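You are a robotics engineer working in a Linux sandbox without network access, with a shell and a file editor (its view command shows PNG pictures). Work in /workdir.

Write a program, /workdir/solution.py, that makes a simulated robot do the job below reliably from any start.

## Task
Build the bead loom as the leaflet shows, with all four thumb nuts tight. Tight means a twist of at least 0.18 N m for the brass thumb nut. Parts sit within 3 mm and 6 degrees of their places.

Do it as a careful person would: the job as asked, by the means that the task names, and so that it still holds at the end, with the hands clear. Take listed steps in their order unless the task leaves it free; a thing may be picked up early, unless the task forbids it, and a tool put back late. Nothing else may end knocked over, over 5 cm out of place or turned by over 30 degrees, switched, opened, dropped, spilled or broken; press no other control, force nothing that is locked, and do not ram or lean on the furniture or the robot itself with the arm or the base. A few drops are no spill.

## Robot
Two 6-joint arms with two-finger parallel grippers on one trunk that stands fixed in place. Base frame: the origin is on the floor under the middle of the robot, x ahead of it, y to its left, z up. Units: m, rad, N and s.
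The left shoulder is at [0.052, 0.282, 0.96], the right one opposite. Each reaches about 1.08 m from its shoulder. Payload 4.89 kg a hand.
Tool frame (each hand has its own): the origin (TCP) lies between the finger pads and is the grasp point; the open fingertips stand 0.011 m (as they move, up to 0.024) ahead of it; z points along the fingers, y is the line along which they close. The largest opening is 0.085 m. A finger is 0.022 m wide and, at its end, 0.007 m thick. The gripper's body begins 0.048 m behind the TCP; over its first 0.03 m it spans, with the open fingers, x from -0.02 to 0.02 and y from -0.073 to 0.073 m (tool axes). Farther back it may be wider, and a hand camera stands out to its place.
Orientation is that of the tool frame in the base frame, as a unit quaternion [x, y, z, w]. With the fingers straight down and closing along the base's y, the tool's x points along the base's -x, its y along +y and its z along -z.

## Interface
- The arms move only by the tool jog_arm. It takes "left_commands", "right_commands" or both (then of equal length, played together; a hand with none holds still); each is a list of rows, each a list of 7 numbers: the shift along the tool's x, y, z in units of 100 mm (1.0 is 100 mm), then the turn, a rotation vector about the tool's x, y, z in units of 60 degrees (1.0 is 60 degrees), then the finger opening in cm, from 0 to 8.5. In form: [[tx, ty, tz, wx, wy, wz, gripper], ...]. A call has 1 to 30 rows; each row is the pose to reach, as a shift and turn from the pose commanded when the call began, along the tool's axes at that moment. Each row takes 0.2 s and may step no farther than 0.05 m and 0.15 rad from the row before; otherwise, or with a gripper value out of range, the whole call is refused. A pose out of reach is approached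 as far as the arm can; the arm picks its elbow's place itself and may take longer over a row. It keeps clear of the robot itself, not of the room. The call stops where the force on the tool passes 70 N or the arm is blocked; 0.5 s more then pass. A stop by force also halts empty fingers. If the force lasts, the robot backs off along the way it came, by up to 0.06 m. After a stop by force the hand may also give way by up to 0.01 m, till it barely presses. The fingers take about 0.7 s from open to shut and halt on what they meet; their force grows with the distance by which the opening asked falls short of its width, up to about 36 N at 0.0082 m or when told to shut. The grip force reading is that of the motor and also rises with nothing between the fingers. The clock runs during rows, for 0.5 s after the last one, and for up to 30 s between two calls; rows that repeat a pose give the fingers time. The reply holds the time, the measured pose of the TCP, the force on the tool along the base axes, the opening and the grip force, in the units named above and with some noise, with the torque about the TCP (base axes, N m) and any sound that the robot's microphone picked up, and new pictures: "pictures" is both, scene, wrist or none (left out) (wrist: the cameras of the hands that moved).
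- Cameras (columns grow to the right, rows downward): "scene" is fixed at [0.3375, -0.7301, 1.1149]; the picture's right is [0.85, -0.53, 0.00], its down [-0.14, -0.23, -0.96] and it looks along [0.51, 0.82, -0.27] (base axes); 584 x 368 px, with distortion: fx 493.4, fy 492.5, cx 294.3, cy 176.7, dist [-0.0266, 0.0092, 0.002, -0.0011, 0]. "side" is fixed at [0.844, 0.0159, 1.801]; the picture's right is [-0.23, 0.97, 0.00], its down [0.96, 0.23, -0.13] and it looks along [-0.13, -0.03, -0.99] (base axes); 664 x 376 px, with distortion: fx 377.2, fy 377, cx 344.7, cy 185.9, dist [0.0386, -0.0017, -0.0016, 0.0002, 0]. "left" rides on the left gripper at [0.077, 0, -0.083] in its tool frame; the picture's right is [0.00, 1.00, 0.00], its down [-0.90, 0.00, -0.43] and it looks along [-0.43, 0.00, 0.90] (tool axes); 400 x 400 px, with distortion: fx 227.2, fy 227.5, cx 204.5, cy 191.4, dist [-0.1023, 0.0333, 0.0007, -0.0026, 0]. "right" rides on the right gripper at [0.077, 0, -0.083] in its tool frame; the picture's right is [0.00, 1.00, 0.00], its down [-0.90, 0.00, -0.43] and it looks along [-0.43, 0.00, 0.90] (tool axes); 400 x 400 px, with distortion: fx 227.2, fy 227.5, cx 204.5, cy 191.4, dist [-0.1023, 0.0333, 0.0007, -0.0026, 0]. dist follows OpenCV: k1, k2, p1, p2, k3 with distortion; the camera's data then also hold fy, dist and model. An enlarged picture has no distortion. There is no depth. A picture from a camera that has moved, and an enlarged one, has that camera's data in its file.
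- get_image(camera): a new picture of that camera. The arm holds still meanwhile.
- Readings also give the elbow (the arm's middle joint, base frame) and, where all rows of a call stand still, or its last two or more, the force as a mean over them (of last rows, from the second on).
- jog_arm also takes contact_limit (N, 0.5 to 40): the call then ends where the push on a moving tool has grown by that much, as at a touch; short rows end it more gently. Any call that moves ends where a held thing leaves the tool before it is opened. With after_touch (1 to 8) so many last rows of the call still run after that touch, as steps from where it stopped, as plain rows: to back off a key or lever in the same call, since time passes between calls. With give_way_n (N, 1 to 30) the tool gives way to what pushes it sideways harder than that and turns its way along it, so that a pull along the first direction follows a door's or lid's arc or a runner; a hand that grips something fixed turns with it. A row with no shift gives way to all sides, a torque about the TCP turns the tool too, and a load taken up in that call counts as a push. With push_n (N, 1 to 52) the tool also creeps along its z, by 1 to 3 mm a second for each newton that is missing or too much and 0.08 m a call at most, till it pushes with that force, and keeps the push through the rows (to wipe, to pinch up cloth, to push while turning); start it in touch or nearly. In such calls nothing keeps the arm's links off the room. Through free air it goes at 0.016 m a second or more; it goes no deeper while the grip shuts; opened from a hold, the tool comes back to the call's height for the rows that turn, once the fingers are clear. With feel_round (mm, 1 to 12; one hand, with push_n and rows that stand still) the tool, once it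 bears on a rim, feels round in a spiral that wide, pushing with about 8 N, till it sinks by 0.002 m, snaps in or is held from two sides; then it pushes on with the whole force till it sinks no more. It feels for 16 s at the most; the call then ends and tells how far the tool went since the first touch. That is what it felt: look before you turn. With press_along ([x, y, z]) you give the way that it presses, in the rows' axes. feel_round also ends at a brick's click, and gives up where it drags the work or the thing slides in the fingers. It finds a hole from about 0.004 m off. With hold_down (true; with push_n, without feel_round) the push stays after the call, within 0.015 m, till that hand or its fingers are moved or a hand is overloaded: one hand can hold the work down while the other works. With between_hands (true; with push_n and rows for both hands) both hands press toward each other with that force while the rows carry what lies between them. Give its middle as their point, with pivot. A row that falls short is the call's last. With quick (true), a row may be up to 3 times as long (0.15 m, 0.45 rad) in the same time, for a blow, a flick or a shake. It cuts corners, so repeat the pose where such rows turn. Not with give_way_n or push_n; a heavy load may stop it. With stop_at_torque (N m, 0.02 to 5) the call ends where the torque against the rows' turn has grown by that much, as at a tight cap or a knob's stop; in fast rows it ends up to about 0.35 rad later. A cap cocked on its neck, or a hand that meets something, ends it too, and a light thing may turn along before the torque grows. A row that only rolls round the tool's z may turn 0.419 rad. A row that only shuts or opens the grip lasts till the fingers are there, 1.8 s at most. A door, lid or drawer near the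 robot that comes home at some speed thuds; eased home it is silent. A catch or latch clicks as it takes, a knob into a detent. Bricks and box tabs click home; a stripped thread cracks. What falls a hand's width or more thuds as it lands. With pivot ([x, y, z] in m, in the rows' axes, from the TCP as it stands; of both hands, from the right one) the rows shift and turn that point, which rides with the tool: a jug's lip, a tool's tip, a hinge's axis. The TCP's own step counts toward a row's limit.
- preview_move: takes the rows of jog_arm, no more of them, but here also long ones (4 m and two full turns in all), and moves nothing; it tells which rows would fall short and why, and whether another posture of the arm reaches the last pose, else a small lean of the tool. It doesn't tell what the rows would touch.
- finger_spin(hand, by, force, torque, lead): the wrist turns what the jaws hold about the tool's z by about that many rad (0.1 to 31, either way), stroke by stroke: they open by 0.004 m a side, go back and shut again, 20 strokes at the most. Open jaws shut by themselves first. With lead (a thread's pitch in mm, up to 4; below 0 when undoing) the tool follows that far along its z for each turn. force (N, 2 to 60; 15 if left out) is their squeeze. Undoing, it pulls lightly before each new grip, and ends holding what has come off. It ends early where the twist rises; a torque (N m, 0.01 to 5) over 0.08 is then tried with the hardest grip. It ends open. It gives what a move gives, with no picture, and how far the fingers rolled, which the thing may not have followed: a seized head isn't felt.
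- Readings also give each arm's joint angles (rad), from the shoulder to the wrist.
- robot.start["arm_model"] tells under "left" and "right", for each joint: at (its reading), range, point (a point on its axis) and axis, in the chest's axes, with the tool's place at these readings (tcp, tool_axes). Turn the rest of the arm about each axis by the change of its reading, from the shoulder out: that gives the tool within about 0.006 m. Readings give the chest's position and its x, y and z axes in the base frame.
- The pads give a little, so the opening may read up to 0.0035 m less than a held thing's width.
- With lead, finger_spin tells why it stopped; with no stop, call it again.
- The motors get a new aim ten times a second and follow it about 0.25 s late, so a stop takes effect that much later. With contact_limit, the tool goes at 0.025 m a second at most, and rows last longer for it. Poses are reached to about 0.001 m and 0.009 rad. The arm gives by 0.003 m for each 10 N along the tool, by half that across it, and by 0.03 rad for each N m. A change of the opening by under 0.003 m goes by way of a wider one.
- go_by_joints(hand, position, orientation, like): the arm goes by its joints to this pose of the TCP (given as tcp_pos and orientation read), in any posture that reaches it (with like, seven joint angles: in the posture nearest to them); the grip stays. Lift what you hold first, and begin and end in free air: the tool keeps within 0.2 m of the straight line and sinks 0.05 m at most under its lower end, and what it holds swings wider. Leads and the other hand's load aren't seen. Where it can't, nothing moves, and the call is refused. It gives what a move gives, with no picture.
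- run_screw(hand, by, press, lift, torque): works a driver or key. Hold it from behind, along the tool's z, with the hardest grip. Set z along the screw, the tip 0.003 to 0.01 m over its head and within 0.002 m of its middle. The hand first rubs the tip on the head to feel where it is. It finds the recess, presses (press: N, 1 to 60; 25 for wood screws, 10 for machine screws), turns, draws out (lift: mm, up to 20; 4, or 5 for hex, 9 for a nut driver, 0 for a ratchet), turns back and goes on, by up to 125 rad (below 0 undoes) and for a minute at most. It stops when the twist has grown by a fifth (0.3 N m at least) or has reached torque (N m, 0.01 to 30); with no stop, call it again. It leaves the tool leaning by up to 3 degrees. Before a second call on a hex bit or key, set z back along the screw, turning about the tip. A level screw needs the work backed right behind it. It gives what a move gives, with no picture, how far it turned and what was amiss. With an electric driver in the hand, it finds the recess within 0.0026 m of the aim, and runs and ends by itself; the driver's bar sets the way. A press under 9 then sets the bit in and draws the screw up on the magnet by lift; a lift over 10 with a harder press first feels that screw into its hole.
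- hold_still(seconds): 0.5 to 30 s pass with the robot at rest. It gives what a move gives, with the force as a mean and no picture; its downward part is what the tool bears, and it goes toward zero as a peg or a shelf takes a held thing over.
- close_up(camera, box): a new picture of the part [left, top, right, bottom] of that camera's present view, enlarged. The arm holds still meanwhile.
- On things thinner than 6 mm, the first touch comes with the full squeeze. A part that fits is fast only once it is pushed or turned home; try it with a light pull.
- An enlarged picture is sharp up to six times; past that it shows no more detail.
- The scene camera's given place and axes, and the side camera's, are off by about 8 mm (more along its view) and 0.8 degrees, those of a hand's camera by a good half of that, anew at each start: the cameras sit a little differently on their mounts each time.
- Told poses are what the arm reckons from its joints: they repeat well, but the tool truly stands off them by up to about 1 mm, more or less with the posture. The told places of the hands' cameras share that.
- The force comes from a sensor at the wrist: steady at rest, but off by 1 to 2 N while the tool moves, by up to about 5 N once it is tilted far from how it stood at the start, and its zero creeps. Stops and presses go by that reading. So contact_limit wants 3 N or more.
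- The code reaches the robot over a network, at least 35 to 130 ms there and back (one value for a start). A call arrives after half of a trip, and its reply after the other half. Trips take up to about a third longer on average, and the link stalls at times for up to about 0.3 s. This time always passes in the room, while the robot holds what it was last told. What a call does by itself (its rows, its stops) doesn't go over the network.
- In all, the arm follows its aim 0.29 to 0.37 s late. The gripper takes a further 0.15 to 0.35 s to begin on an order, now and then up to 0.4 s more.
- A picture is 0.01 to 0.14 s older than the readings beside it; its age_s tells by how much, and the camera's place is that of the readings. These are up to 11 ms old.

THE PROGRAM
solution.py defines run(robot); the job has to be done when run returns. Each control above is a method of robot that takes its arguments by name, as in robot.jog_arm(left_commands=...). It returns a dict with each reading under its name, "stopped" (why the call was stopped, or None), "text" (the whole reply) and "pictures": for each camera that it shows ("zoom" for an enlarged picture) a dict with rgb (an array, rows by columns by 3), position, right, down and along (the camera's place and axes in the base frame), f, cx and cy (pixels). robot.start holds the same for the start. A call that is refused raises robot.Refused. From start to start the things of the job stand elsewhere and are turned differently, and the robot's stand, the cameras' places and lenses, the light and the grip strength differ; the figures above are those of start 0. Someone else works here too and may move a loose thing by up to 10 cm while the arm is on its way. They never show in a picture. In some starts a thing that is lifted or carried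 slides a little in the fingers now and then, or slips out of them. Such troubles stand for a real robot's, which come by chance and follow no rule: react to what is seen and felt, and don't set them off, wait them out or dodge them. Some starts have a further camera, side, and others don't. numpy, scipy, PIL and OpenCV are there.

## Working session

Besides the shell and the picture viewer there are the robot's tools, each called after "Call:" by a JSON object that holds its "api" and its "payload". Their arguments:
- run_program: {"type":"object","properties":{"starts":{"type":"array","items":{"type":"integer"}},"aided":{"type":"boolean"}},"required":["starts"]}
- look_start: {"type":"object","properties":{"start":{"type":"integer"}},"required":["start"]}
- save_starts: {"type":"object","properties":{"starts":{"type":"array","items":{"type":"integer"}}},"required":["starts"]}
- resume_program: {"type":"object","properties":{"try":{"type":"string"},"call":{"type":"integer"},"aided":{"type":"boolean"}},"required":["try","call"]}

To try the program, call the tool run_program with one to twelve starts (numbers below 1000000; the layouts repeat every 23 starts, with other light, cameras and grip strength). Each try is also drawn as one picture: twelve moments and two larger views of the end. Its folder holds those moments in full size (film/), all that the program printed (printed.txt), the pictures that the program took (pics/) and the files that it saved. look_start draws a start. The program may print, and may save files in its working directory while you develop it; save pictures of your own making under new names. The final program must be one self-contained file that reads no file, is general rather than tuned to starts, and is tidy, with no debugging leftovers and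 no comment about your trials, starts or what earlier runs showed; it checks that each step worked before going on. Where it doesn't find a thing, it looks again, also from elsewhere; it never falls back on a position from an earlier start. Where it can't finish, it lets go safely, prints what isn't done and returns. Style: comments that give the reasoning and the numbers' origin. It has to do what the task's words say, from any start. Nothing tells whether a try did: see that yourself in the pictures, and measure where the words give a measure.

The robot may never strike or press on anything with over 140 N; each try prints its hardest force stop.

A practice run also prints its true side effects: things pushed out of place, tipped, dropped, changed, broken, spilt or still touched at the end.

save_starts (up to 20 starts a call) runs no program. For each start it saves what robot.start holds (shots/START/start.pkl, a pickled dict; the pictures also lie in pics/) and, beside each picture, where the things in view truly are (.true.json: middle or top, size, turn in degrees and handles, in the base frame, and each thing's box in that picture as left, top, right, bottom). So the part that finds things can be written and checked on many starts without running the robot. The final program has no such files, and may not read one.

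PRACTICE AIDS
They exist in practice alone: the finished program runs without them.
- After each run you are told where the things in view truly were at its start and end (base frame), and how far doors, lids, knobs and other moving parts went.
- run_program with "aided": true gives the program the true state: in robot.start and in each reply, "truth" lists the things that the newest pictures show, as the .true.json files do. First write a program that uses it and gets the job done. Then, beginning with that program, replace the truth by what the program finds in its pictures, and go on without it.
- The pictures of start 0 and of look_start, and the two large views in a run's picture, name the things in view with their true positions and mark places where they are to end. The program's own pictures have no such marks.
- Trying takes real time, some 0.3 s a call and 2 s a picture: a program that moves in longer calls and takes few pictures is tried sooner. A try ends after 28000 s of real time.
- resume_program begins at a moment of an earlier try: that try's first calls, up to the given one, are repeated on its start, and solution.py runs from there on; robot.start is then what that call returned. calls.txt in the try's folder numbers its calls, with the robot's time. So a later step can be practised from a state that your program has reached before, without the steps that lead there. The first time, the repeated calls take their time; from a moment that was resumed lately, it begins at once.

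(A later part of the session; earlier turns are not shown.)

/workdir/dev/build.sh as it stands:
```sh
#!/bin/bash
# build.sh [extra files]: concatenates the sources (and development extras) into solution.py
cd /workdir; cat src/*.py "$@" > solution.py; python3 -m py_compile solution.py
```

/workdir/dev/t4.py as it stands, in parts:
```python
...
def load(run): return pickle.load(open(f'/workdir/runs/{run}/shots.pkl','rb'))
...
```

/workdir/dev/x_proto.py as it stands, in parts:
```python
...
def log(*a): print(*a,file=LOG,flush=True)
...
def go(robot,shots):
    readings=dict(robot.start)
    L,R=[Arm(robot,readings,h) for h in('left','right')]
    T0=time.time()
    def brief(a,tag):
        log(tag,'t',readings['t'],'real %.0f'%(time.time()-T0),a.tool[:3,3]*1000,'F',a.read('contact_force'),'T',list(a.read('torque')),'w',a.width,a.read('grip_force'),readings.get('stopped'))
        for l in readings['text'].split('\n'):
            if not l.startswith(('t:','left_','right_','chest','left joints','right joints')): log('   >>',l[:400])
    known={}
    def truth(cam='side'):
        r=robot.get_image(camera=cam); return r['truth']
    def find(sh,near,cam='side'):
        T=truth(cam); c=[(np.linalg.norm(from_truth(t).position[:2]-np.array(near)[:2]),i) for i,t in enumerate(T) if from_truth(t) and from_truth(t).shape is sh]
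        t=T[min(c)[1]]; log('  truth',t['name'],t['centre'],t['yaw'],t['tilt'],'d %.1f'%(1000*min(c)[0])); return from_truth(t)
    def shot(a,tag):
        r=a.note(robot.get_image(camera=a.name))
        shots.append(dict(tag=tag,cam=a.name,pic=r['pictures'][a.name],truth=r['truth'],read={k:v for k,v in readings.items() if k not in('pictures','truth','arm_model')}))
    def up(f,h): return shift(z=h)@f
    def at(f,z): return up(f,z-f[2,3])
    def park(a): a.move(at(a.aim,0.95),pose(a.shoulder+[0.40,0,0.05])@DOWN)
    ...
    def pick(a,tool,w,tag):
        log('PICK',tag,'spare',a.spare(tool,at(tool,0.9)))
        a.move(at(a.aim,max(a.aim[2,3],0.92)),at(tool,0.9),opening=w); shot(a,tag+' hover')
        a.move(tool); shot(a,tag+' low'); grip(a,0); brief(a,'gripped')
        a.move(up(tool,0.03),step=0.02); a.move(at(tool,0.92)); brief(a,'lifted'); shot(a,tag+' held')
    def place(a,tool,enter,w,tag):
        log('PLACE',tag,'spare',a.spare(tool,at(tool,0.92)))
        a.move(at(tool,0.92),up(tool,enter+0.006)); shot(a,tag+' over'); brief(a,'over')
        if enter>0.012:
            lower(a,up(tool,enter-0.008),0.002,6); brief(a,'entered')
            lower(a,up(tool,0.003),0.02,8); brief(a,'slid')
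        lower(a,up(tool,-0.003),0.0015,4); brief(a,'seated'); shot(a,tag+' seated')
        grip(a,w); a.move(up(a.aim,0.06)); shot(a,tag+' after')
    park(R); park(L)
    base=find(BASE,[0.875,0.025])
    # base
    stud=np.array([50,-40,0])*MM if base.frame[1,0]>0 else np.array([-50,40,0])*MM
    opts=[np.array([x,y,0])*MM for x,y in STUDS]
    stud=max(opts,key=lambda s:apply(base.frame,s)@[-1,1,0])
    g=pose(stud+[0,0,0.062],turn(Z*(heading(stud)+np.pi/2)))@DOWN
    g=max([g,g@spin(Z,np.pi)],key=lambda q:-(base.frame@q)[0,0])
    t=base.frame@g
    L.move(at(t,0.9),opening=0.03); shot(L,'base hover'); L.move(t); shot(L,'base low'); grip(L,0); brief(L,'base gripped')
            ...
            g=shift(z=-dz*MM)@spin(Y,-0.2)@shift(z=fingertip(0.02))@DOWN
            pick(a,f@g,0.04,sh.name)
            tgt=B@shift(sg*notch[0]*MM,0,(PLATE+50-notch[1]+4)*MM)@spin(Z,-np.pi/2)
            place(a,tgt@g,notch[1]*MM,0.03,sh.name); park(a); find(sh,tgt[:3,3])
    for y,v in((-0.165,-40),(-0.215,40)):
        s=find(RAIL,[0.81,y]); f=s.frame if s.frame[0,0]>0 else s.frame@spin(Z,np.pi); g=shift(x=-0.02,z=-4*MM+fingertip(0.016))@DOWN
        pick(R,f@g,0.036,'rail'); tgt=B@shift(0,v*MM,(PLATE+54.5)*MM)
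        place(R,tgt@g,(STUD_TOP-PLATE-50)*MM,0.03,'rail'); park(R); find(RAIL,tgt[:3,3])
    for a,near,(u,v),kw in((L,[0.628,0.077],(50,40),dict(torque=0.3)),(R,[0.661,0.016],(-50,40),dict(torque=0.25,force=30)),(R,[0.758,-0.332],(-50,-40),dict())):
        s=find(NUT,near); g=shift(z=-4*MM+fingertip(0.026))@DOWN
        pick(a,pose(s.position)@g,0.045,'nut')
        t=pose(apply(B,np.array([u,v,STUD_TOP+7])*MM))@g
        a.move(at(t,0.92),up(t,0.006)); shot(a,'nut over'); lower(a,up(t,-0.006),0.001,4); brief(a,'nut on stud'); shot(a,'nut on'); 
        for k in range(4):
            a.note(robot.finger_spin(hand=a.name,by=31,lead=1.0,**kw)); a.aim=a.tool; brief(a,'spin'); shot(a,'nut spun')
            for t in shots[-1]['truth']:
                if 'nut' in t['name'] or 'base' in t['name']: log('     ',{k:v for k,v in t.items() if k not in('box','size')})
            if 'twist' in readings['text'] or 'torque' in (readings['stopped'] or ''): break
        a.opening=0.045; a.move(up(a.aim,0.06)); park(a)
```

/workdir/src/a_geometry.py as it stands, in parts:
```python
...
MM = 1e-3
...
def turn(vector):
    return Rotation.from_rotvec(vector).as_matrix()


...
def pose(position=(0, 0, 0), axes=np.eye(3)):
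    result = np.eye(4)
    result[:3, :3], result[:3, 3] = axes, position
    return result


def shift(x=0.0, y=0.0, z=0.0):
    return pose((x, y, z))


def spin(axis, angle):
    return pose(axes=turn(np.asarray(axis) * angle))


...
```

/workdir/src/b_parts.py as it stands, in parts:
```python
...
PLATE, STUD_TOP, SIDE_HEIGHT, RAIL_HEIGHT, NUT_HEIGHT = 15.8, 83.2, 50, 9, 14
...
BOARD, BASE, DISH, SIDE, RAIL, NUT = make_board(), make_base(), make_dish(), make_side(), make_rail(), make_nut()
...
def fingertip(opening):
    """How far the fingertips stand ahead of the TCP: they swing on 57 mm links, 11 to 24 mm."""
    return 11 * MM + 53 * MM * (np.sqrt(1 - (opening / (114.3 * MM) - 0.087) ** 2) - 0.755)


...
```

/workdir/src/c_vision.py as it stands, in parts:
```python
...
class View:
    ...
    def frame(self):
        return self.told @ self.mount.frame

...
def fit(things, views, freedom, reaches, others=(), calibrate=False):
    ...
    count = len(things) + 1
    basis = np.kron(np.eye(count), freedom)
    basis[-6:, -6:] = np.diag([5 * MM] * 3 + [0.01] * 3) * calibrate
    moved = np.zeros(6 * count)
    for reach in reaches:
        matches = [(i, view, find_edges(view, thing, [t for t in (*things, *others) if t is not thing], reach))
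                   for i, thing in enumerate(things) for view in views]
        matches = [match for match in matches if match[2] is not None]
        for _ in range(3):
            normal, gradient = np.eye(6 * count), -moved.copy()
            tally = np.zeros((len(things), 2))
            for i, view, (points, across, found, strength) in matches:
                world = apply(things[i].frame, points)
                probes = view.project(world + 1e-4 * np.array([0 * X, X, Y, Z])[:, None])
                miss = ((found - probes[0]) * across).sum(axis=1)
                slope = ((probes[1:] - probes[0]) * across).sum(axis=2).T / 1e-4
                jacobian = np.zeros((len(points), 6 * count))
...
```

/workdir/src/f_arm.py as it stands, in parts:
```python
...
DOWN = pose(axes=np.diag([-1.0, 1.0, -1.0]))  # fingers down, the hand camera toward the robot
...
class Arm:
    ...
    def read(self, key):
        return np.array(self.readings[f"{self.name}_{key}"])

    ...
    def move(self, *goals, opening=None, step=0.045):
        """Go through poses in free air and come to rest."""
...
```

```bash
cd /workdir; cat runs/009_start18/log.txt | cut -c1-260; tail -5 runs/009_start18/calls.txt
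```

```text
  truth bead loom base [0.875, 0.025, 0.792] -90.0 0 d 0.0
base gripped t 12.9 real 29 [834.7  74.8 812. ] F [ 0.3  0.4 -0.2] T [np.float64(-0.09), np.float64(0.02), np.float64(0.01)] w 0.0061 32.6 None
base up t 14.2 real 33 [834.7  75.3 823.5] F [ 0.2  0.4 -4.5] T [np.float64(0.17), np.float64(0.2), np.float64(0.0)] w 0.0061 33.0 None
  truth bead loom base [0.874, 0.025, 0.802] -90.0 1 d 1.0
base down t 18.2 real 45 [777.1  75.  812.1] F [-1.2  0.7  0.5] T [np.float64(0.07), np.float64(-0.03), np.float64(0.03)] w 0.0061 32.6 None
  truth bead loom base [0.817, 0.024, 0.792] -91.0 0 d 1.0
  truth teal bead dish [0.703, -0.072, 0.759] 1.0 0 d 3.6
PICK dish spare 0.17208032263479012
gripped t 34.9 real 81 [702.2 -71.6 772.7] F [0.4 0.1 0.4] T [np.float64(0.02), np.float64(0.05), np.float64(0.0)] w 0.0561 33.7 None
lifted t 37.9 real 87 [703.3 -71.9 919.9] F [ 0.1  0.3 -0.9] T [np.float64(-0.03), np.float64(0.01), np.float64(-0.01)] w 0.0561 33.8 None
PLACE dish spare 0.023587027109709835
over t 42.5 real 98 [816.4  24.5 802.4] F [-0.2  0.2  0.3] T [np.float64(-0.02), np.float64(-0.05), np.float64(0.0)] w 0.0561 33.5 None
   >> taken
seated t 45.7 real 105 [816.9  24.  789.5] F [0.6 0.  0.5] T [np.float64(0.06), np.float64(0.04), np.float64(0.01)] w 0.0561 33.8 stopped in row 12 (right hand): the force on the tool changed by as much as was asked; the commanded pose now lies on the row's li
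   >> stopped in row 12 (right hand): the force on the tool changed by as much as was asked; the commanded pose now lies on the row's line, as far along as the tool got
  truth teal bead dish [0.817, 0.025, 0.776] 89.0 0 d 1.0
  truth notched loom side [0.81, 0.215, 0.775] 0.0 0 d 0.0
PICK side spare 0.12671496074781863
gripped t 60.6 real 130 [810.1 215.4 797.2] F [-0.2 -0.9  0.6] T [np.float64(-0.06), np.float64(0.13), np.float64(-0.03)] w 0.016 33.9 None
lifted t 63.5 real 135 [810.  215.6 920.1] F [ 0.2  0.8 -1.1] T [np.float64(-0.08), np.float64(0.01), np.float64(-0.02)] w 0.016 33.7 None
PLACE side spare 0.011143500484531943
over t 68.8 real 143 [856.4  22.6 887.2] F [-0.1  0.  -1. ] T [np.float64(0.02), np.float64(-0.02), np.float64(0.02)] w 0.016 33.8 None
   >> taken
entered t 71.3 real 146 [856.7  22.7 873. ] F [ 0.4  0.7 -0.8] T [np.float64(-0.07), np.float64(0.07), np.float64(0.02)] w 0.016 34.1 None
slid t 72.5 real 148 [856.7  22.9 870. ] F [-0.2  0.3  0.9] T [np.float64(-0.05), np.float64(0.0), np.float64(0.01)] w 0.016 34.0 stopped in row 1 (left hand): the force on the tool changed by as much as was asked; the commanded pose now lies on the row's line
   >> stopped in row 1 (left hand): the force on the tool changed by as much as was asked; the commanded pose now lies on the row's line, as far along as the tool got
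seated t 73.8 real 151 [856.7  22.9 870. ] F [-0.3  0.2  1. ] T [np.float64(-0.03), np.float64(-0.05), np.float64(0.0)] w 0.016 33.7 stopped in row 4 (left hand): the force on the tool changed by as much as was asked; the commanded pose now lies on the row's l
   >> stopped in row 4 (left hand): the force on the tool changed by as much as was asked; the commanded pose now lies on the row's line, as far along as the tool got
  truth notched loom side [0.857, 0.023, 0.847] -91.0 0 d 0.3
  truth notched loom side [0.81, 0.27, 0.775] 0.0 0 d 0.0
PICK side spare 0.1391142546466405
gripped t 88.4 real 170 [810.1 270.4 797.3] F [ 0.7 -0.8  1.3] T [np.float64(-0.08), np.float64(0.39), np.float64(0.12)] w 0.016 34.3 None
lifted t 91.3 real 175 [809.9 270.6 919.5] F [ 0.2  0.6 -1.6] T [np.float64(-0.07), np.float64(0.03), np.float64(0.0)] w 0.016 33.0 None
PLACE side spare 0.08100593619840935
over t 96.6 real 183 [777.8  25.1 887.2] F [ 0.4  1.1 -0.9] T [np.float64(-0.15), np.float64(0.08), np.float64(0.02)] w 0.016 33.5 None
   >> taken
entered t 99.0 real 187 [777.1  24.5 873.2] F [ 0.2  0.4 -0.7] T [np.float64(-0.03), np.float64(0.01), np.float64(0.01)] w 0.016 33.5 None
slid t 102.0 real 191 [777.2  24.6 817.2] F [ 0.   0.5 -0.5] T [np.float64(-0.04), np.float64(0.02), np.float64(0.03)] w 0.016 34.0 None
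seated t 103.7 real 196 [777.4  24.3 814.4] F [-0.8  0.8  0.1] T [np.float64(-0.11), np.float64(-0.07), np.float64(0.04)] w 0.016 34.2 stopped in row 5 (left hand): the force on the tool changed by as much as was asked; the commanded pose now lies on the row's
   >> stopped in row 5 (left hand): the force on the tool changed by as much as was asked; the commanded pose now lies on the row's line, as far along as the tool got
  truth notched loom side [0.777, 0.025, 0.792] -91.0 0 d 0.3
  truth warp roller [0.75, 0.334, 0.766] -90.0 15 d 0.0
PICK roller spare 0.2633766067159421
gripped t 118.2 real 214 [745.7 334.2 781.4] F [0.6 0.3 0.6] T [np.float64(-0.06), np.float64(0.09), np.float64(0.01)] w 0.0212 33.9 None
lifted t 121.2 real 220 [744.9 333.8 920.3] F [ 0.8  0.6 -0.8] T [np.float64(-0.08), np.float64(0.09), np.float64(0.0)] w 0.0212 33.9 None
PLACE roller spare 0.03869152667504172
over t 125.3 real 228 [809.9 -88.3 841.7] F [0.1 0.  0. ] T [np.float64(0.0), np.float64(0.02), np.float64(0.03)] w 0.0212 33.8 None
   >> taken
entered t 127.7 real 231 [810.2 -88.2 826.7] F [0.3 0.1 0. ] T [np.float64(-0.03), np.float64(0.05), np.float64(0.03)] w 0.0212 33.6 None
slid t 129.2 real 233 [810.  -88.1 807.2] F [0.5 0.2 0.1] T [np.float64(-0.03), np.float64(0.06), np.float64(0.01)] w 0.0212 33.5 None
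seated t 130.7 real 236 [809.9 -88.1 806.7] F [0.3 0.7 1.4] T [np.float64(-0.1), np.float64(0.1), np.float64(0.0)] w 0.0212 33.9 stopped in row 4 (left hand): the force on the tool changed by as much as was asked; the commanded pose now lies on the row's line,
   >> stopped in row 4 (left hand): the force on the tool changed by as much as was asked; the commanded pose now lies on the row's line, as far along as the tool got
  truth warp roller [0.814, -0.088, 0.791] -91.0 15 d 1.0
  truth warp roller [0.885, 0.334, 0.766] -90.0 15 d 0.0
PICK roller spare 0.13144057731059333
gripped t 146.5 real 258 [880.5 334.8 780.8] F [0.4 1.1 0.5] T [np.float64(-0.18), np.float64(0.07), np.float64(-0.02)] w 0.0216 33.6 None
lifted t 149.6 real 262 [880.4 334.  919.5] F [ 0.4  0.2 -0.5] T [np.float64(-0.03), np.float64(0.06), np.float64(0.0)] w 0.0216 33.8 None
PLACE roller spare 0.142385176526016
over t 152.4 real 267 [815.1 136.1 840.7] F [0.6 0.2 0.1] T [np.float64(-0.04), np.float64(0.09), np.float64(0.01)] w 0.0216 33.9 None
   >> taken
entered t 154.6 real 270 [814.9 136.4 826.9] F [ 0.5  0.1 -0.1] T [np.float64(-0.04), np.float64(0.09), np.float64(0.0)] w 0.0216 33.6 None
slid t 156.2 real 272 [814.8 136.3 806.8] F [0.3 0.7 0.3] T [np.float64(-0.11), np.float64(0.05), np.float64(0.01)] w 0.0216 33.7 None
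seated t 157.8 real 276 [814.7 136.3 805.5] F [0.7 0.4 0.8] T [np.float64(-0.09), np.float64(0.08), np.float64(0.01)] w 0.0216 33.5 stopped in row 5 (left hand): the force on the tool changed by as much as was asked; the commanded pose now lies on the row's li
   >> stopped in row 5 (left hand): the force on the tool changed by as much as was asked; the commanded pose now lies on the row's line, as far along as the tool got
  truth warp roller [0.819, 0.136, 0.791] -91.0 15 d 0.0
  truth coil bar [0.75, -0.281, 0.766] -90.0 15 d 0.0
PICK coil bar spare 0.25433357057572337
gripped t 171.9 real 295 [ 744.6 -280.4  782.5] F [-0.6  0.1  0.1] T [np.float64(0.0), np.float64(-0.08), np.float64(0.0)] w 0.0128 33.9 None
lifted t 174.8 real 299 [ 744.7 -280.9  919.6] F [ 0.   0.  -0.3] T [np.float64(0.0), np.float64(-0.03), np.float64(-0.03)] w 0.0128 33.5 None
PLACE coil bar spare 0.025677118256808518
over t 178.6 real 306 [812.5 104.3 843.5] F [-0.4  0.2  0.4] T [np.float64(-0.01), np.float64(-0.06), np.float64(0.02)] w 0.0128 33.1 None
   >> taken
seated t 182.2 real 312 [813.4 104.4 827.6] F [-0.6  0.3  1.1] T [np.float64(-0.04), np.float64(-0.12), np.float64(-0.02)] w 0.0128 34.1 stopped in row 13 (right hand): the force on the tool changed by as much as was asked; the commanded pose now lies on the r
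   >> stopped in row 13 (right hand): the force on the tool changed by as much as was asked; the commanded pose now lies on the row's line, as far along as the tool got
  truth coil bar [0.819, 0.104, 0.811] -91.0 15 d 0.6
  truth coil bar [0.885, -0.281, 0.766] -90.0 15 d 0.0
PICK coil bar spare 0.12387147150081457
gripped t 198.0 real 333 [ 880.8 -280.9  783.4] F [-0.2  0.1  0.1] T [np.float64(-0.03), np.float64(-0.04), np.float64(-0.01)] w 0.0124 33.8 None
lifted t 200.9 real 337 [ 879.8 -281.3  919.9] F [-0.3  0.8 -0.4] T [np.float64(-0.09), np.float64(-0.08), np.float64(-0.03)] w 0.0124 34.1 None
PLACE coil bar spare 0.1118475953407736
over t 203.9 real 343 [811.1 -55.9 843.1] F [-0.3  0.   0.2] T [np.float64(0.0), np.float64(-0.07), np.float64(0.01)] w 0.0124 33.3 None
   >> taken
seated t 207.2 real 349 [811.  -56.  828.7] F [-0.3  0.   1.1] T [np.float64(-0.01), np.float64(-0.11), np.float64(0.01)] w 0.0124 33.4 stopped in row 13 (right hand): the force on the tool changed by as much as was asked; the commanded pose now lies on the ro
   >> stopped in row 13 (right hand): the force on the tool changed by as much as was asked; the commanded pose now lies on the row's line, as far along as the tool got
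  truth coil bar [0.815, -0.056, 0.811] -91.0 15 d 0.6
  truth loom cap rail [0.81, -0.165, 0.762] 0.0 0 d 0.0
PICK rail spare 0.13089682956284798
gripped t 222.0 real 371 [ 789.8 -165.2  781.4] F [0.3 0.1 0. ] T [np.float64(-0.02), np.float64(0.03), np.float64(0.0)] w 0.016 33.5 None
lifted t 225.0 real 376 [ 789.6 -164.8  920.1] F [ 0.  -0.2 -0.3] T [np.float64(0.04), np.float64(-0.01), np.float64(-0.01)] w 0.016 33.3 None
PLACE rail spare -0.00042750740814456734
over t 229.3 real 384 [856.4   3.2 863.7] F [ 0.2 -0.1  0.4] T [np.float64(0.03), np.float64(0.0), np.float64(0.01)] w 0.016 33.7 None
   >> taken
entered t 231.7 real 388 [856.6   3.5 849.5] F [0.  0.6 0. ] T [np.float64(0.0), np.float64(0.0), np.float64(0.01)] w 0.016 33.3 None
slid t 232.7 real 392 [857.    3.5 845.8] F [-1.4 -0.5  5. ] T [np.float64(-0.01), np.float64(0.04), np.float64(0.06)] w 0.016 33.6 None
seated t 234.1 real 395 [857.    3.5 845.9] F [-0.6  0.2  1.3] T [np.float64(0.02), np.float64(-0.01), np.float64(0.03)] w 0.016 33.7 stopped in row 4 (right hand): the force on the tool changed by as much as was asked; the commanded pose now lies on the row's
   >> stopped in row 4 (right hand): the force on the tool changed by as much as was asked; the commanded pose now lies on the row's line, as far along as the tool got
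Traceback (most recent call last):
  File "solution.py", line 581, in run
    try: go(robot,shots)
         ~~^^^^^^^^^^^^^
  File "solution.py", line 655, in go
    place(R,tgt@g,(STUD_TOP-PLATE-50)*MM,0.03,'rail'); park(R); find(RAIL,tgt[:3,3])
                                                       ~~~~^^^
  File "solution.py", line 603, in park
    def park(a): a.move(at(a.aim,0.95),pose(a.shoulder+[0.40,0,0.05])@DOWN)
                 ~~~~~~^^^^^^^^^^^^^^^^^^^^^^^^^^^^^^^^^^^^^^^^^^^^^^^^^^^^
  File "solution.py", line 545, in move
    raise Trouble(f"the {self.name} arm did not arrive ({stopped or 'out of reach'})")
<run_path>.Trouble: the right arm did not arrive (out of reach)

167 234.1 s get_image
168 235.5 s jog_arm
169 236.8 s jog_arm
170 236.9 s get_image
171 238.0 s jog_arm
```

View /workdir/runs/009_start18/film.png

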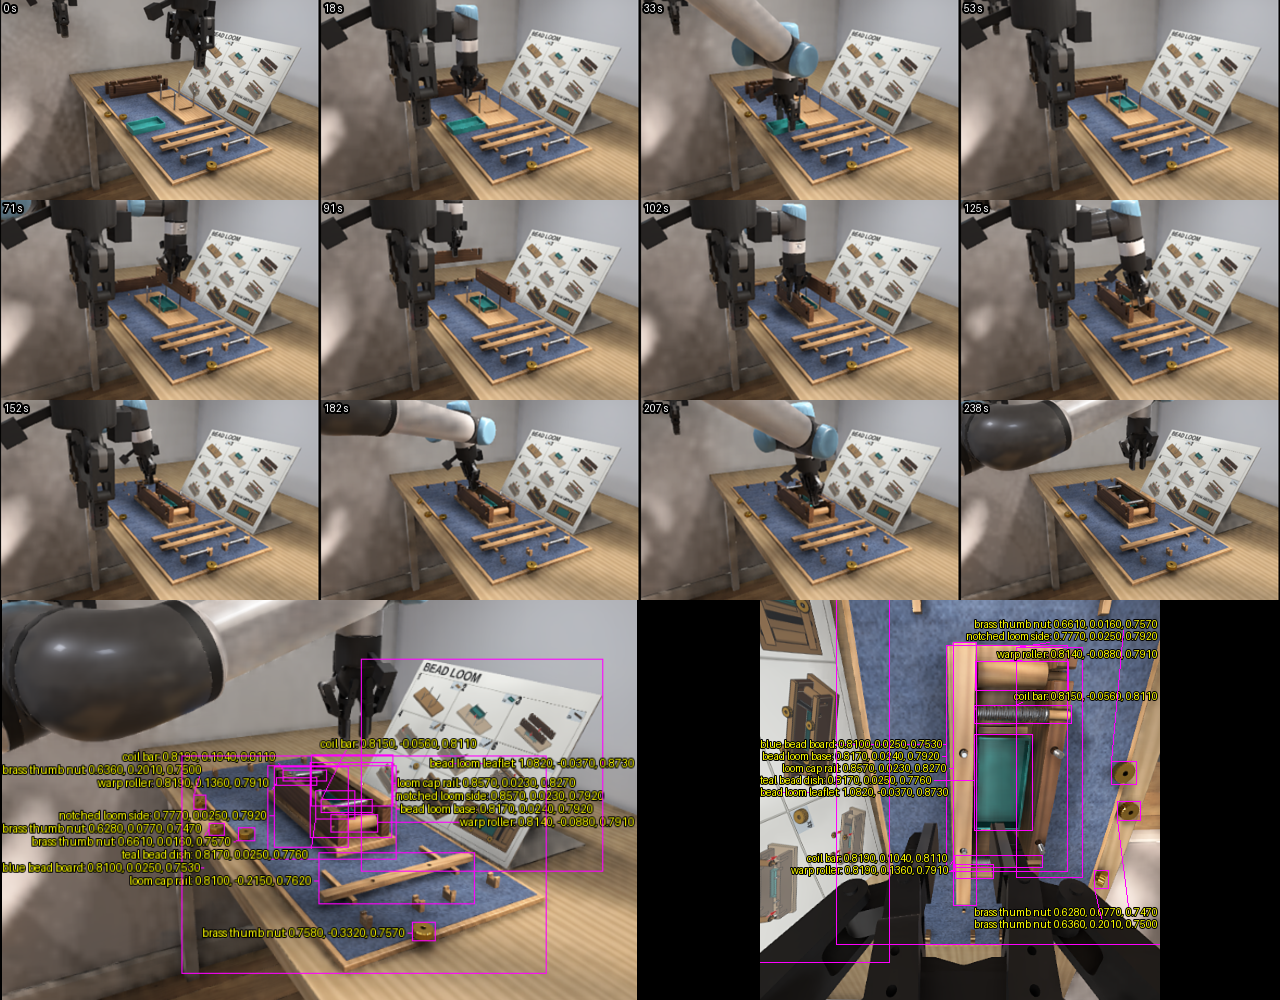

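```bash
cd /workdir && python3 - <<'E'
import pickle,re
s=pickle.load(open('shots/18/start.pkl','rb'))
src=open('dev/x_proto.py').read()
head=src[:src.index("    park(R); park(L)\n")]
head=head.replace("    readings=dict(robot.start)\n","""    log(sorted(robot.start.keys()))
    robot.start.setdefault('arm_model',%r); robot.start.setdefault('chest position',[0,0,0.9603])
    pics={h:robot.get_image(camera=h) for h in('left','right')}
    robot.start.update(pics['right']); robot.start['pictures']={h:pics[h]['pictures'][h] for h in pics}
    readings=dict(robot.start)
"""%(s['arm_model'],))
head=head.replace("a.move(at(a.aim,0.95),pose","a.move(at(a.aim,0.9),pose")
tail='''
    B=pose([0.817,0.024,0.75],turn(Z*np.radians(89.0)))
    park(R)
    for y,v in((-0.215,40),):
        s=find(RAIL,[0.81,y]); f=s.frame if s.frame[0,0]>0 else s.frame@spin(Z,np.pi); g=shift(x=-0.0,z=-4*MM+fingertip(0.016))@DOWN
        pick(R,f@g,0.036,'rail'); tgt=B@shift(0,v*MM,(PLATE+54.5)*MM)
        place(R,tgt@g,(STUD_TOP-PLATE-50)*MM,0.03,'rail'); park(R); find(RAIL,tgt[:3,3])
'''+src[src.index("    for a,near,(u,v),kw"):].replace("(R,[0.758,-0.332],(-50,-40),dict())","(R,[0.758,-0.332],(-50,-40),dict(torque=0.4,force=8))").replace("at(t,0.92),up(t,0.006)","at(t,0.9),up(t,0.006)").replace("range(4)","range(3)")
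open('dev/x_proto2.py','w').write(head+tail)
E
dev/build.sh dev/x_proto2.py
```

```text
(no output)
```

Call:
{"api": "resume_program", "payload": {"try": "009_start18", "call": 170, "aided": true}}

```text
start 18: the program ran to its end; ended at 858 s after 86 calls; force stops 0; side effects: none; picture: runs/010_start18/film.png
truly, at the start (base frame, m): bead loom base middle [0.875, 0.025, 0.792], turned -90.0 degrees; teal bead dish middle [0.703, -0.072, 0.759], turned 1.0 degrees; notched loom side middle [0.81, 0.215, 0.775], turned 0.0 degrees; loom cap rail middle [0.81, -0.165, 0.762], turned 0.0 degrees; warp roller middle [0.885, 0.334, 0.766], turned -90.0 degrees; coil bar middle [0.885, -0.281, 0.766], turned -90.0 degrees; notched loom side middle [0.81, 0.27, 0.775], turned 0.0 degrees; loom cap rail middle [0.81, -0.215, 0.762], turned 0.0 degrees; warp roller middle [0.75, 0.334, 0.766], turned -90.0 degrees; coil bar middle [0.75, -0.281, 0.766], turned -90.0 degrees; brass thumb nut middle [0.758, -0.332, 0.757], turned 104.0 degrees; brass thumb nut middle [0.628, 0.077, 0.747], turned -143.0 degrees; brass thumb nut middle [0.661, 0.016, 0.757], turned -102.0 degrees; brass thumb nut middle [0.636, 0.201, 0.751], turned -82.0 degrees; blue bead board middle [0.81, 0.025, 0.753], turned -90.0 degrees
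truly, at the end (base frame, m): bead loom base middle [0.816, 0.024, 0.792], turned -91.0 degrees; teal bead dish middle [0.816, 0.024, 0.776], turned 89.0 degrees; notched loom side middle [0.856, 0.023, 0.792], turned -91.0 degrees; loom cap rail middle [0.856, 0.023, 0.821], turned 89.0 degrees; warp roller middle [0.819, 0.136, 0.791], turned -91.0 degrees; coil bar middle [0.813, -0.056, 0.811], turned -91.0 degrees; notched loom side middle [0.776, 0.024, 0.792], turned -91.0 degrees; loom cap rail middle [0.776, 0.024, 0.821], turned 89.0 degrees; warp roller middle [0.813, -0.088, 0.791], turned -91.0 degrees; coil bar middle [0.818, 0.104, 0.811], turned -91.0 degrees; brass thumb nut middle [0.855, -0.027, 0.833], turned 69.0 degrees; brass thumb nut middle [0.776, 0.074, 0.833], turned -174.0 degrees; brass thumb nut middle [0.775, -0.026, 0.833], turned -134.0 degrees; brass thumb nut middle [0.635, 0.201, 0.75], turned -80.0 degrees
```

```bash
cd /workdir; ls runs; cat runs/010*/log.txt | sed 's/np.float64//g' | cut -c1-420
```

```text
002_start0
003_start0
004_start0
005_start18
006_start18
007_start0
007_start15
008_start13
008_start2
009_start18
010_start18
['arm_model', 'chest axes', 'chest position', 'left_contact_force', 'left_elbow', 'left_grip_force', 'left_grip_width', 'left_joint angles', 'left_orientation', 'left_tcp_pos', 'left_torque', 'pictures', 'right_contact_force', 'right_elbow', 'right_grip_force', 'right_grip_width', 'right_joint angles', 'right_orientation', 'right_tcp_pos', 'right_torque', 'stopped', 't', 'taken', 'text', 'truth']
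  truth loom cap rail [0.81, -0.215, 0.762] 0.0 0 d 0.0
PICK rail spare 0.1268197950729203
gripped t 248.9 real 15 [ 810.1 -215.1  781.6] F [-0.1 -0.3  0.2] T [(0.06), (-0.04), (0.01)] w 0.016 33.0 None
lifted t 252.0 real 20 [ 810.1 -215.1  920.1] F [ 0.3  0.3 -0.3] T [(-0.02), (0.03), (-0.02)] w 0.016 34.0 None
PLACE rail spare 0.05679544306971629
over t 256.2 real 28 [777.3  24.8 863.7] F [0.2 0.2 0.1] T [(-0.03), (0.0), (0.0)] w 0.016 33.7 None
   >> taken
entered t 258.5 real 32 [777.   25.2 855.3] F [-0.3  0.5 -0.5] T [(-0.01), (0.05), (0.02)] w 0.016 33.6 stopped in row 8 (right hand): the force on the tool changed by as much as was asked; the commanded pose now lies on the row's line, as far along as the tool got
   >> stopped in row 8 (right hand): the force on the tool changed by as much as was asked; the commanded pose now lies on the row's line, as far along as the tool got
slid t 259.7 real 35 [777.2  24.8 845.9] F [-1.6  3.5  3.7] T [(0.03), (0.09), (0.08)] w 0.016 34.2 None
seated t 261.1 real 39 [777.2  24.8 846. ] F [-0.3  0.7  0.5] T [(0.06), (0.06), (0.04)] w 0.016 33.3 stopped in row 4 (right hand): the force on the tool changed by as much as was asked; the commanded pose now lies on the row's line, as far along as the tool got
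   >> stopped in row 4 (right hand): the force on the tool changed by as much as was asked; the commanded pose now lies on the row's line, as far along as the tool got
  truth loom cap rail [0.778, 0.024, 0.827] 89.0 0 d 1.2
  truth brass thumb nut [0.628, 0.077, 0.747] -143.0 0 d 0.0
PICK nut spare 0.23786542469192762
gripped t 276.5 real 60 [628.7  77.3 766.4] F [-0.3  0.5  0.3] T [(-0.06), (-0.04), (0.03)] w 0.0256 33.9 None
lifted t 279.5 real 65 [628.5  77.3 920.2] F [ 0.3  0.1 -0.5] T [(-0.01), (0.04), (0.01)] w 0.0256 33.4 None
nut on stud t 284.5 real 75 [777.7  74.8 858.2] F [0.2 0.9 0.3] T [(-0.16), (0.06), (0.0)] w 0.0256 33.8 stopped in row 10 (left hand): the force on the tool changed by as much as was asked; the commanded pose now lies on the row's line, as far along as the tool got
   >> stopped in row 10 (left hand): the force on the tool changed by as much as was asked; the commanded pose now lies on the row's line, as far along as the tool got
spin t 350.4 real 220 [775.8  75.4 854.4] F [0.2 1.1 0.3] T [(-0.13), (0.01), (0.01)] w 0.0384 0.1 None
   >> fingers rolled: 18.675
   >> strokes: 7
      {'name': 'bead loom base', 'centre': [0.816, 0.025, 0.792], 'yaw': -90.0, 'tilt': 0, 'foot_top_z': [0.75, 0.833]}
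      {'name': 'brass thumb nut', 'centre': [0.758, -0.332, 0.757], 'yaw': 104.0, 'tilt': 0, 'foot_top_z': [0.75, 0.764]}
      {'name': 'brass thumb nut', 'centre': [0.777, 0.075, 0.836], 'yaw': -132.0, 'tilt': 0, 'foot_top_z': [0.829, 0.843]}
      {'name': 'brass thumb nut', 'centre': [0.661, 0.016, 0.757], 'yaw': -102.0, 'tilt': 0, 'foot_top_z': [0.75, 0.764]}
      {'name': 'brass thumb nut', 'centre': [0.636, 0.201, 0.75], 'yaw': -81.0, 'tilt': 46, 'foot_top_z': [0.734, 0.767]}
spin t 414.1 real 368 [776.9  75.3 851.9] F [0.2 0.3 0.2] T [(-0.02), (0.02), (0.02)] w 0.0393 0.0 None
   >> fingers rolled: 15.708
   >> strokes: 6
      {'name': 'bead loom base', 'centre': [0.816, 0.025, 0.792], 'yaw': -90.0, 'tilt': 0, 'foot_top_z': [0.75, 0.833]}
      {'name': 'brass thumb nut', 'centre': [0.758, -0.332, 0.757], 'yaw': 104.0, 'tilt': 0, 'foot_top_z': [0.75, 0.764]}
      {'name': 'brass thumb nut', 'centre': [0.777, 0.075, 0.833], 'yaw': 54.0, 'tilt': 0, 'foot_top_z': [0.826, 0.84]}
      {'name': 'brass thumb nut', 'centre': [0.661, 0.016, 0.757], 'yaw': -102.0, 'tilt': 0, 'foot_top_z': [0.75, 0.764]}
      {'name': 'brass thumb nut', 'centre': [0.636, 0.201, 0.75], 'yaw': -81.0, 'tilt': 46, 'foot_top_z': [0.734, 0.767]}
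spin t 449.8 real 447 [776.7  74.9 850.3] F [0.1 0.3 0.5] T [(-0.02), (0.01), (0.01)] w 0.038 0.1 the twist at the wrist rose to the torque asked for
   >> fingers rolled: 3.508
   >> strokes: 4
   >> stopped: the twist at the wrist rose to the torque asked for
      {'name': 'bead loom base', 'centre': [0.816, 0.025, 0.792], 'yaw': -90.0, 'tilt': 0, 'foot_top_z': [0.75, 0.833]}
      {'name': 'brass thumb nut', 'centre': [0.758, -0.332, 0.757], 'yaw': 104.0, 'tilt': 0, 'foot_top_z': [0.75, 0.764]}
      {'name': 'brass thumb nut', 'centre': [0.777, 0.075, 0.833], 'yaw': -174.0, 'tilt': 0, 'foot_top_z': [0.826, 0.84]}
      {'name': 'brass thumb nut', 'centre': [0.661, 0.016, 0.757], 'yaw': -102.0, 'tilt': 0, 'foot_top_z': [0.75, 0.764]}
      {'name': 'brass thumb nut', 'centre': [0.636, 0.201, 0.75], 'yaw': -81.0, 'tilt': 45, 'foot_top_z': [0.734, 0.767]}
  truth brass thumb nut [0.661, 0.016, 0.757] -102.0 0 d 0.0
PICK nut spare 0.16107007645321247
gripped t 463.6 real 464 [661.8  15.2 775.1] F [0.4 0.1 0.5] T [(0.0), (0.01), (0.01)] w 0.0252 33.7 None
lifted t 466.7 real 469 [661.4  15.7 919.4] F [ 0.3  0.1 -0.8] T [(0.0), (0.03), (-0.02)] w 0.0252 33.5 None
nut on stud t 471.5 real 481 [775.7 -25.3 857.3] F [-0.3  0.   0.6] T [(0.02), (-0.01), (0.0)] w 0.0252 33.8 stopped in row 10 (right hand): the force on the tool changed by as much as was asked; the commanded pose now lies on the row's line, as far along as the tool got
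   >> stopped in row 10 (right hand): the force on the tool changed by as much as was asked; the commanded pose now lies on the row's line, as far along as the tool got
spin t 538.2 real 626 [774.7 -25.3 855.1] F [ 0.4  0.1 -0.3] T [(0.0), (0.07), (-0.02)] w 0.0384 0.0 None
   >> fingers rolled: 17.977
   >> strokes: 7
      {'name': 'bead loom base', 'centre': [0.815, 0.024, 0.792], 'yaw': -91.0, 'tilt': 0, 'foot_top_z': [0.75, 0.833]}
      {'name': 'brass thumb nut', 'centre': [0.758, -0.332, 0.757], 'yaw': 104.0, 'tilt': 0, 'foot_top_z': [0.75, 0.764]}
      {'name': 'brass thumb nut', 'centre': [0.776, 0.074, 0.833], 'yaw': -174.0, 'tilt': 0, 'foot_top_z': [0.826, 0.84]}
      {'name': 'brass thumb nut', 'centre': [0.775, -0.026, 0.836], 'yaw': -53.0, 'tilt': 0, 'foot_top_z': [0.829, 0.843]}
      {'name': 'brass thumb nut', 'centre': [0.635, 0.201, 0.75], 'yaw': -81.0, 'tilt': 45, 'foot_top_z': [0.734, 0.767]}
spin t 605.0 real 762 [774.4 -25.7 853.2] F [ 0.3 -0.4  0.4] T [(0.07), (0.02), (0.0)] w 0.0384 0.1 None
   >> fingers rolled: 15.708
   >> strokes: 6
      {'name': 'bead loom base', 'centre': [0.815, 0.024, 0.792], 'yaw': -91.0, 'tilt': 0, 'foot_top_z': [0.75, 0.833]}
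      {'name': 'brass thumb nut', 'centre': [0.758, -0.332, 0.757], 'yaw': 104.0, 'tilt': 0, 'foot_top_z': [0.75, 0.764]}
      {'name': 'brass thumb nut', 'centre': [0.776, 0.074, 0.833], 'yaw': -174.0, 'tilt': 0, 'foot_top_z': [0.826, 0.84]}
      {'name': 'brass thumb nut', 'centre': [0.775, -0.026, 0.834], 'yaw': 127.0, 'tilt': 0, 'foot_top_z': [0.827, 0.841]}
      {'name': 'brass thumb nut', 'centre': [0.635, 0.201, 0.75], 'yaw': -81.0, 'tilt': 45, 'foot_top_z': [0.734, 0.766]}
spin t 641.8 real 861 [774.5 -25.2 852.5] F [0.4 0.  0. ] T [(0.01), (0.05), (-0.02)] w 0.0384 0.1 the twist at the wrist rose to the torque asked for
   >> fingers rolled: 4.398
   >> strokes: 4
   >> stopped: the twist at the wrist rose to the torque asked for
      {'name': 'bead loom base', 'centre': [0.815, 0.024, 0.792], 'yaw': -91.0, 'tilt': 0, 'foot_top_z': [0.75, 0.833]}
      {'name': 'brass thumb nut', 'centre': [0.758, -0.332, 0.757], 'yaw': 104.0, 'tilt': 0, 'foot_top_z': [0.75, 0.764]}
      {'name': 'brass thumb nut', 'centre': [0.776, 0.074, 0.833], 'yaw': -174.0, 'tilt': 0, 'foot_top_z': [0.826, 0.84]}
      {'name': 'brass thumb nut', 'centre': [0.775, -0.026, 0.833], 'yaw': -134.0, 'tilt': 0, 'foot_top_z': [0.826, 0.84]}
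      {'name': 'brass thumb nut', 'centre': [0.635, 0.201, 0.75], 'yaw': -80.0, 'tilt': 44, 'foot_top_z': [0.734, 0.766]}
  truth brass thumb nut [0.758, -0.332, 0.757] 104.0 0 d 0.0
PICK nut spare 0.19906071415564053
gripped t 654.8 real 882 [ 757.9 -331.9  776.7] F [ 0.4 -0.1  0.5] T [(0.03), (0.06), (-0.01)] w 0.0252 34.0 None
lifted t 657.8 real 888 [ 757.2 -331.7  920.4] F [ 0.3  0.3 -0.5] T [(-0.04), (0.02), (-0.02)] w 0.0252 33.7 None
nut on stud t 663.8 real 903 [855.2 -26.5 858.7] F [0.9 0.2 0.9] T [(0.01), (0.05), (-0.01)] w 0.0252 34.0 stopped in row 11 (right hand): the force on the tool changed by as much as was asked; the commanded pose now lies on the row's line, as far along as the tool got
   >> stopped in row 11 (right hand): the force on the tool changed by as much as was asked; the commanded pose now lies on the row's line, as far along as the tool got
spin t 728.5 real 1055 [855.  -26.3 856.2] F [0.4 0.2 0.2] T [(-0.02), (0.06), (-0.02)] w 0.0384 0.1 None
   >> fingers rolled: 17.977
   >> strokes: 7
      {'name': 'bead loom base', 'centre': [0.816, 0.024, 0.792], 'yaw': -91.0, 'tilt': 0, 'foot_top_z': [0.75, 0.833]}
      {'name': 'brass thumb nut', 'centre': [0.855, -0.027, 0.836], 'yaw': 156.0, 'tilt': 0, 'foot_top_z': [0.829, 0.843]}
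      {'name': 'brass thumb nut', 'centre': [0.776, 0.074, 0.833], 'yaw': -174.0, 'tilt': 0, 'foot_top_z': [0.826, 0.84]}
      {'name': 'brass thumb nut', 'centre': [0.775, -0.026, 0.833], 'yaw': -134.0, 'tilt': 0, 'foot_top_z': [0.826, 0.84]}
      {'name': 'brass thumb nut', 'centre': [0.635, 0.201, 0.75], 'yaw': -80.0, 'tilt': 44, 'foot_top_z': [0.734, 0.766]}
spin t 792.2 real 1194 [856.4 -25.8 854. ] F [-0.1 -0.1  0.3] T [(0.03), (-0.01), (0.0)] w 0.0384 0.0 None
   >> fingers rolled: 15.708
   >> strokes: 6
      {'name': 'bead loom base', 'centre': [0.816, 0.024, 0.792], 'yaw': -91.0, 'tilt': 0, 'foot_top_z': [0.75, 0.833]}
      {'name': 'brass thumb nut', 'centre': [0.855, -0.027, 0.834], 'yaw': -25.0, 'tilt': 0, 'foot_top_z': [0.827, 0.841]}
      {'name': 'brass thumb nut', 'centre': [0.776, 0.074, 0.833], 'yaw': -174.0, 'tilt': 0, 'foot_top_z': [0.826, 0.84]}
      {'name': 'brass thumb nut', 'centre': [0.775, -0.026, 0.833], 'yaw': -134.0, 'tilt': 0, 'foot_top_z': [0.826, 0.84]}
      {'name': 'brass thumb nut', 'centre': [0.635, 0.201, 0.75], 'yaw': -80.0, 'tilt': 44, 'foot_top_z': [0.734, 0.766]}
spin t 852.5 real 1324 [854.7 -27.  853.8] F [ 0.5 -0.2  0.2] T [(0.03), (0.06), (-0.02)] w 0.0384 0.0 the twist at the wrist rose to the torque asked for
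   >> fingers rolled: 7.069
   >> strokes: 7
   >> stopped: the twist at the wrist rose to the torque asked for
      {'name': 'bead loom base', 'centre': [0.816, 0.024, 0.792], 'yaw': -91.0, 'tilt': 0, 'foot_top_z': [0.75, 0.833]}
      {'name': 'brass thumb nut', 'centre': [0.855, -0.027, 0.833], 'yaw': 69.0, 'tilt': 0, 'foot_top_z': [0.826, 0.84]}
      {'name': 'brass thumb nut', 'centre': [0.776, 0.074, 0.833], 'yaw': -174.0, 'tilt': 0, 'foot_top_z': [0.826, 0.84]}
      {'name': 'brass thumb nut', 'centre': [0.775, -0.026, 0.833], 'yaw': -134.0, 'tilt': 0, 'foot_top_z': [0.826, 0.84]}
      {'name': 'brass thumb nut', 'centre': [0.635, 0.201, 0.75], 'yaw': -80.0, 'tilt': 43, 'foot_top_z': [0.734, 0.766]}
```

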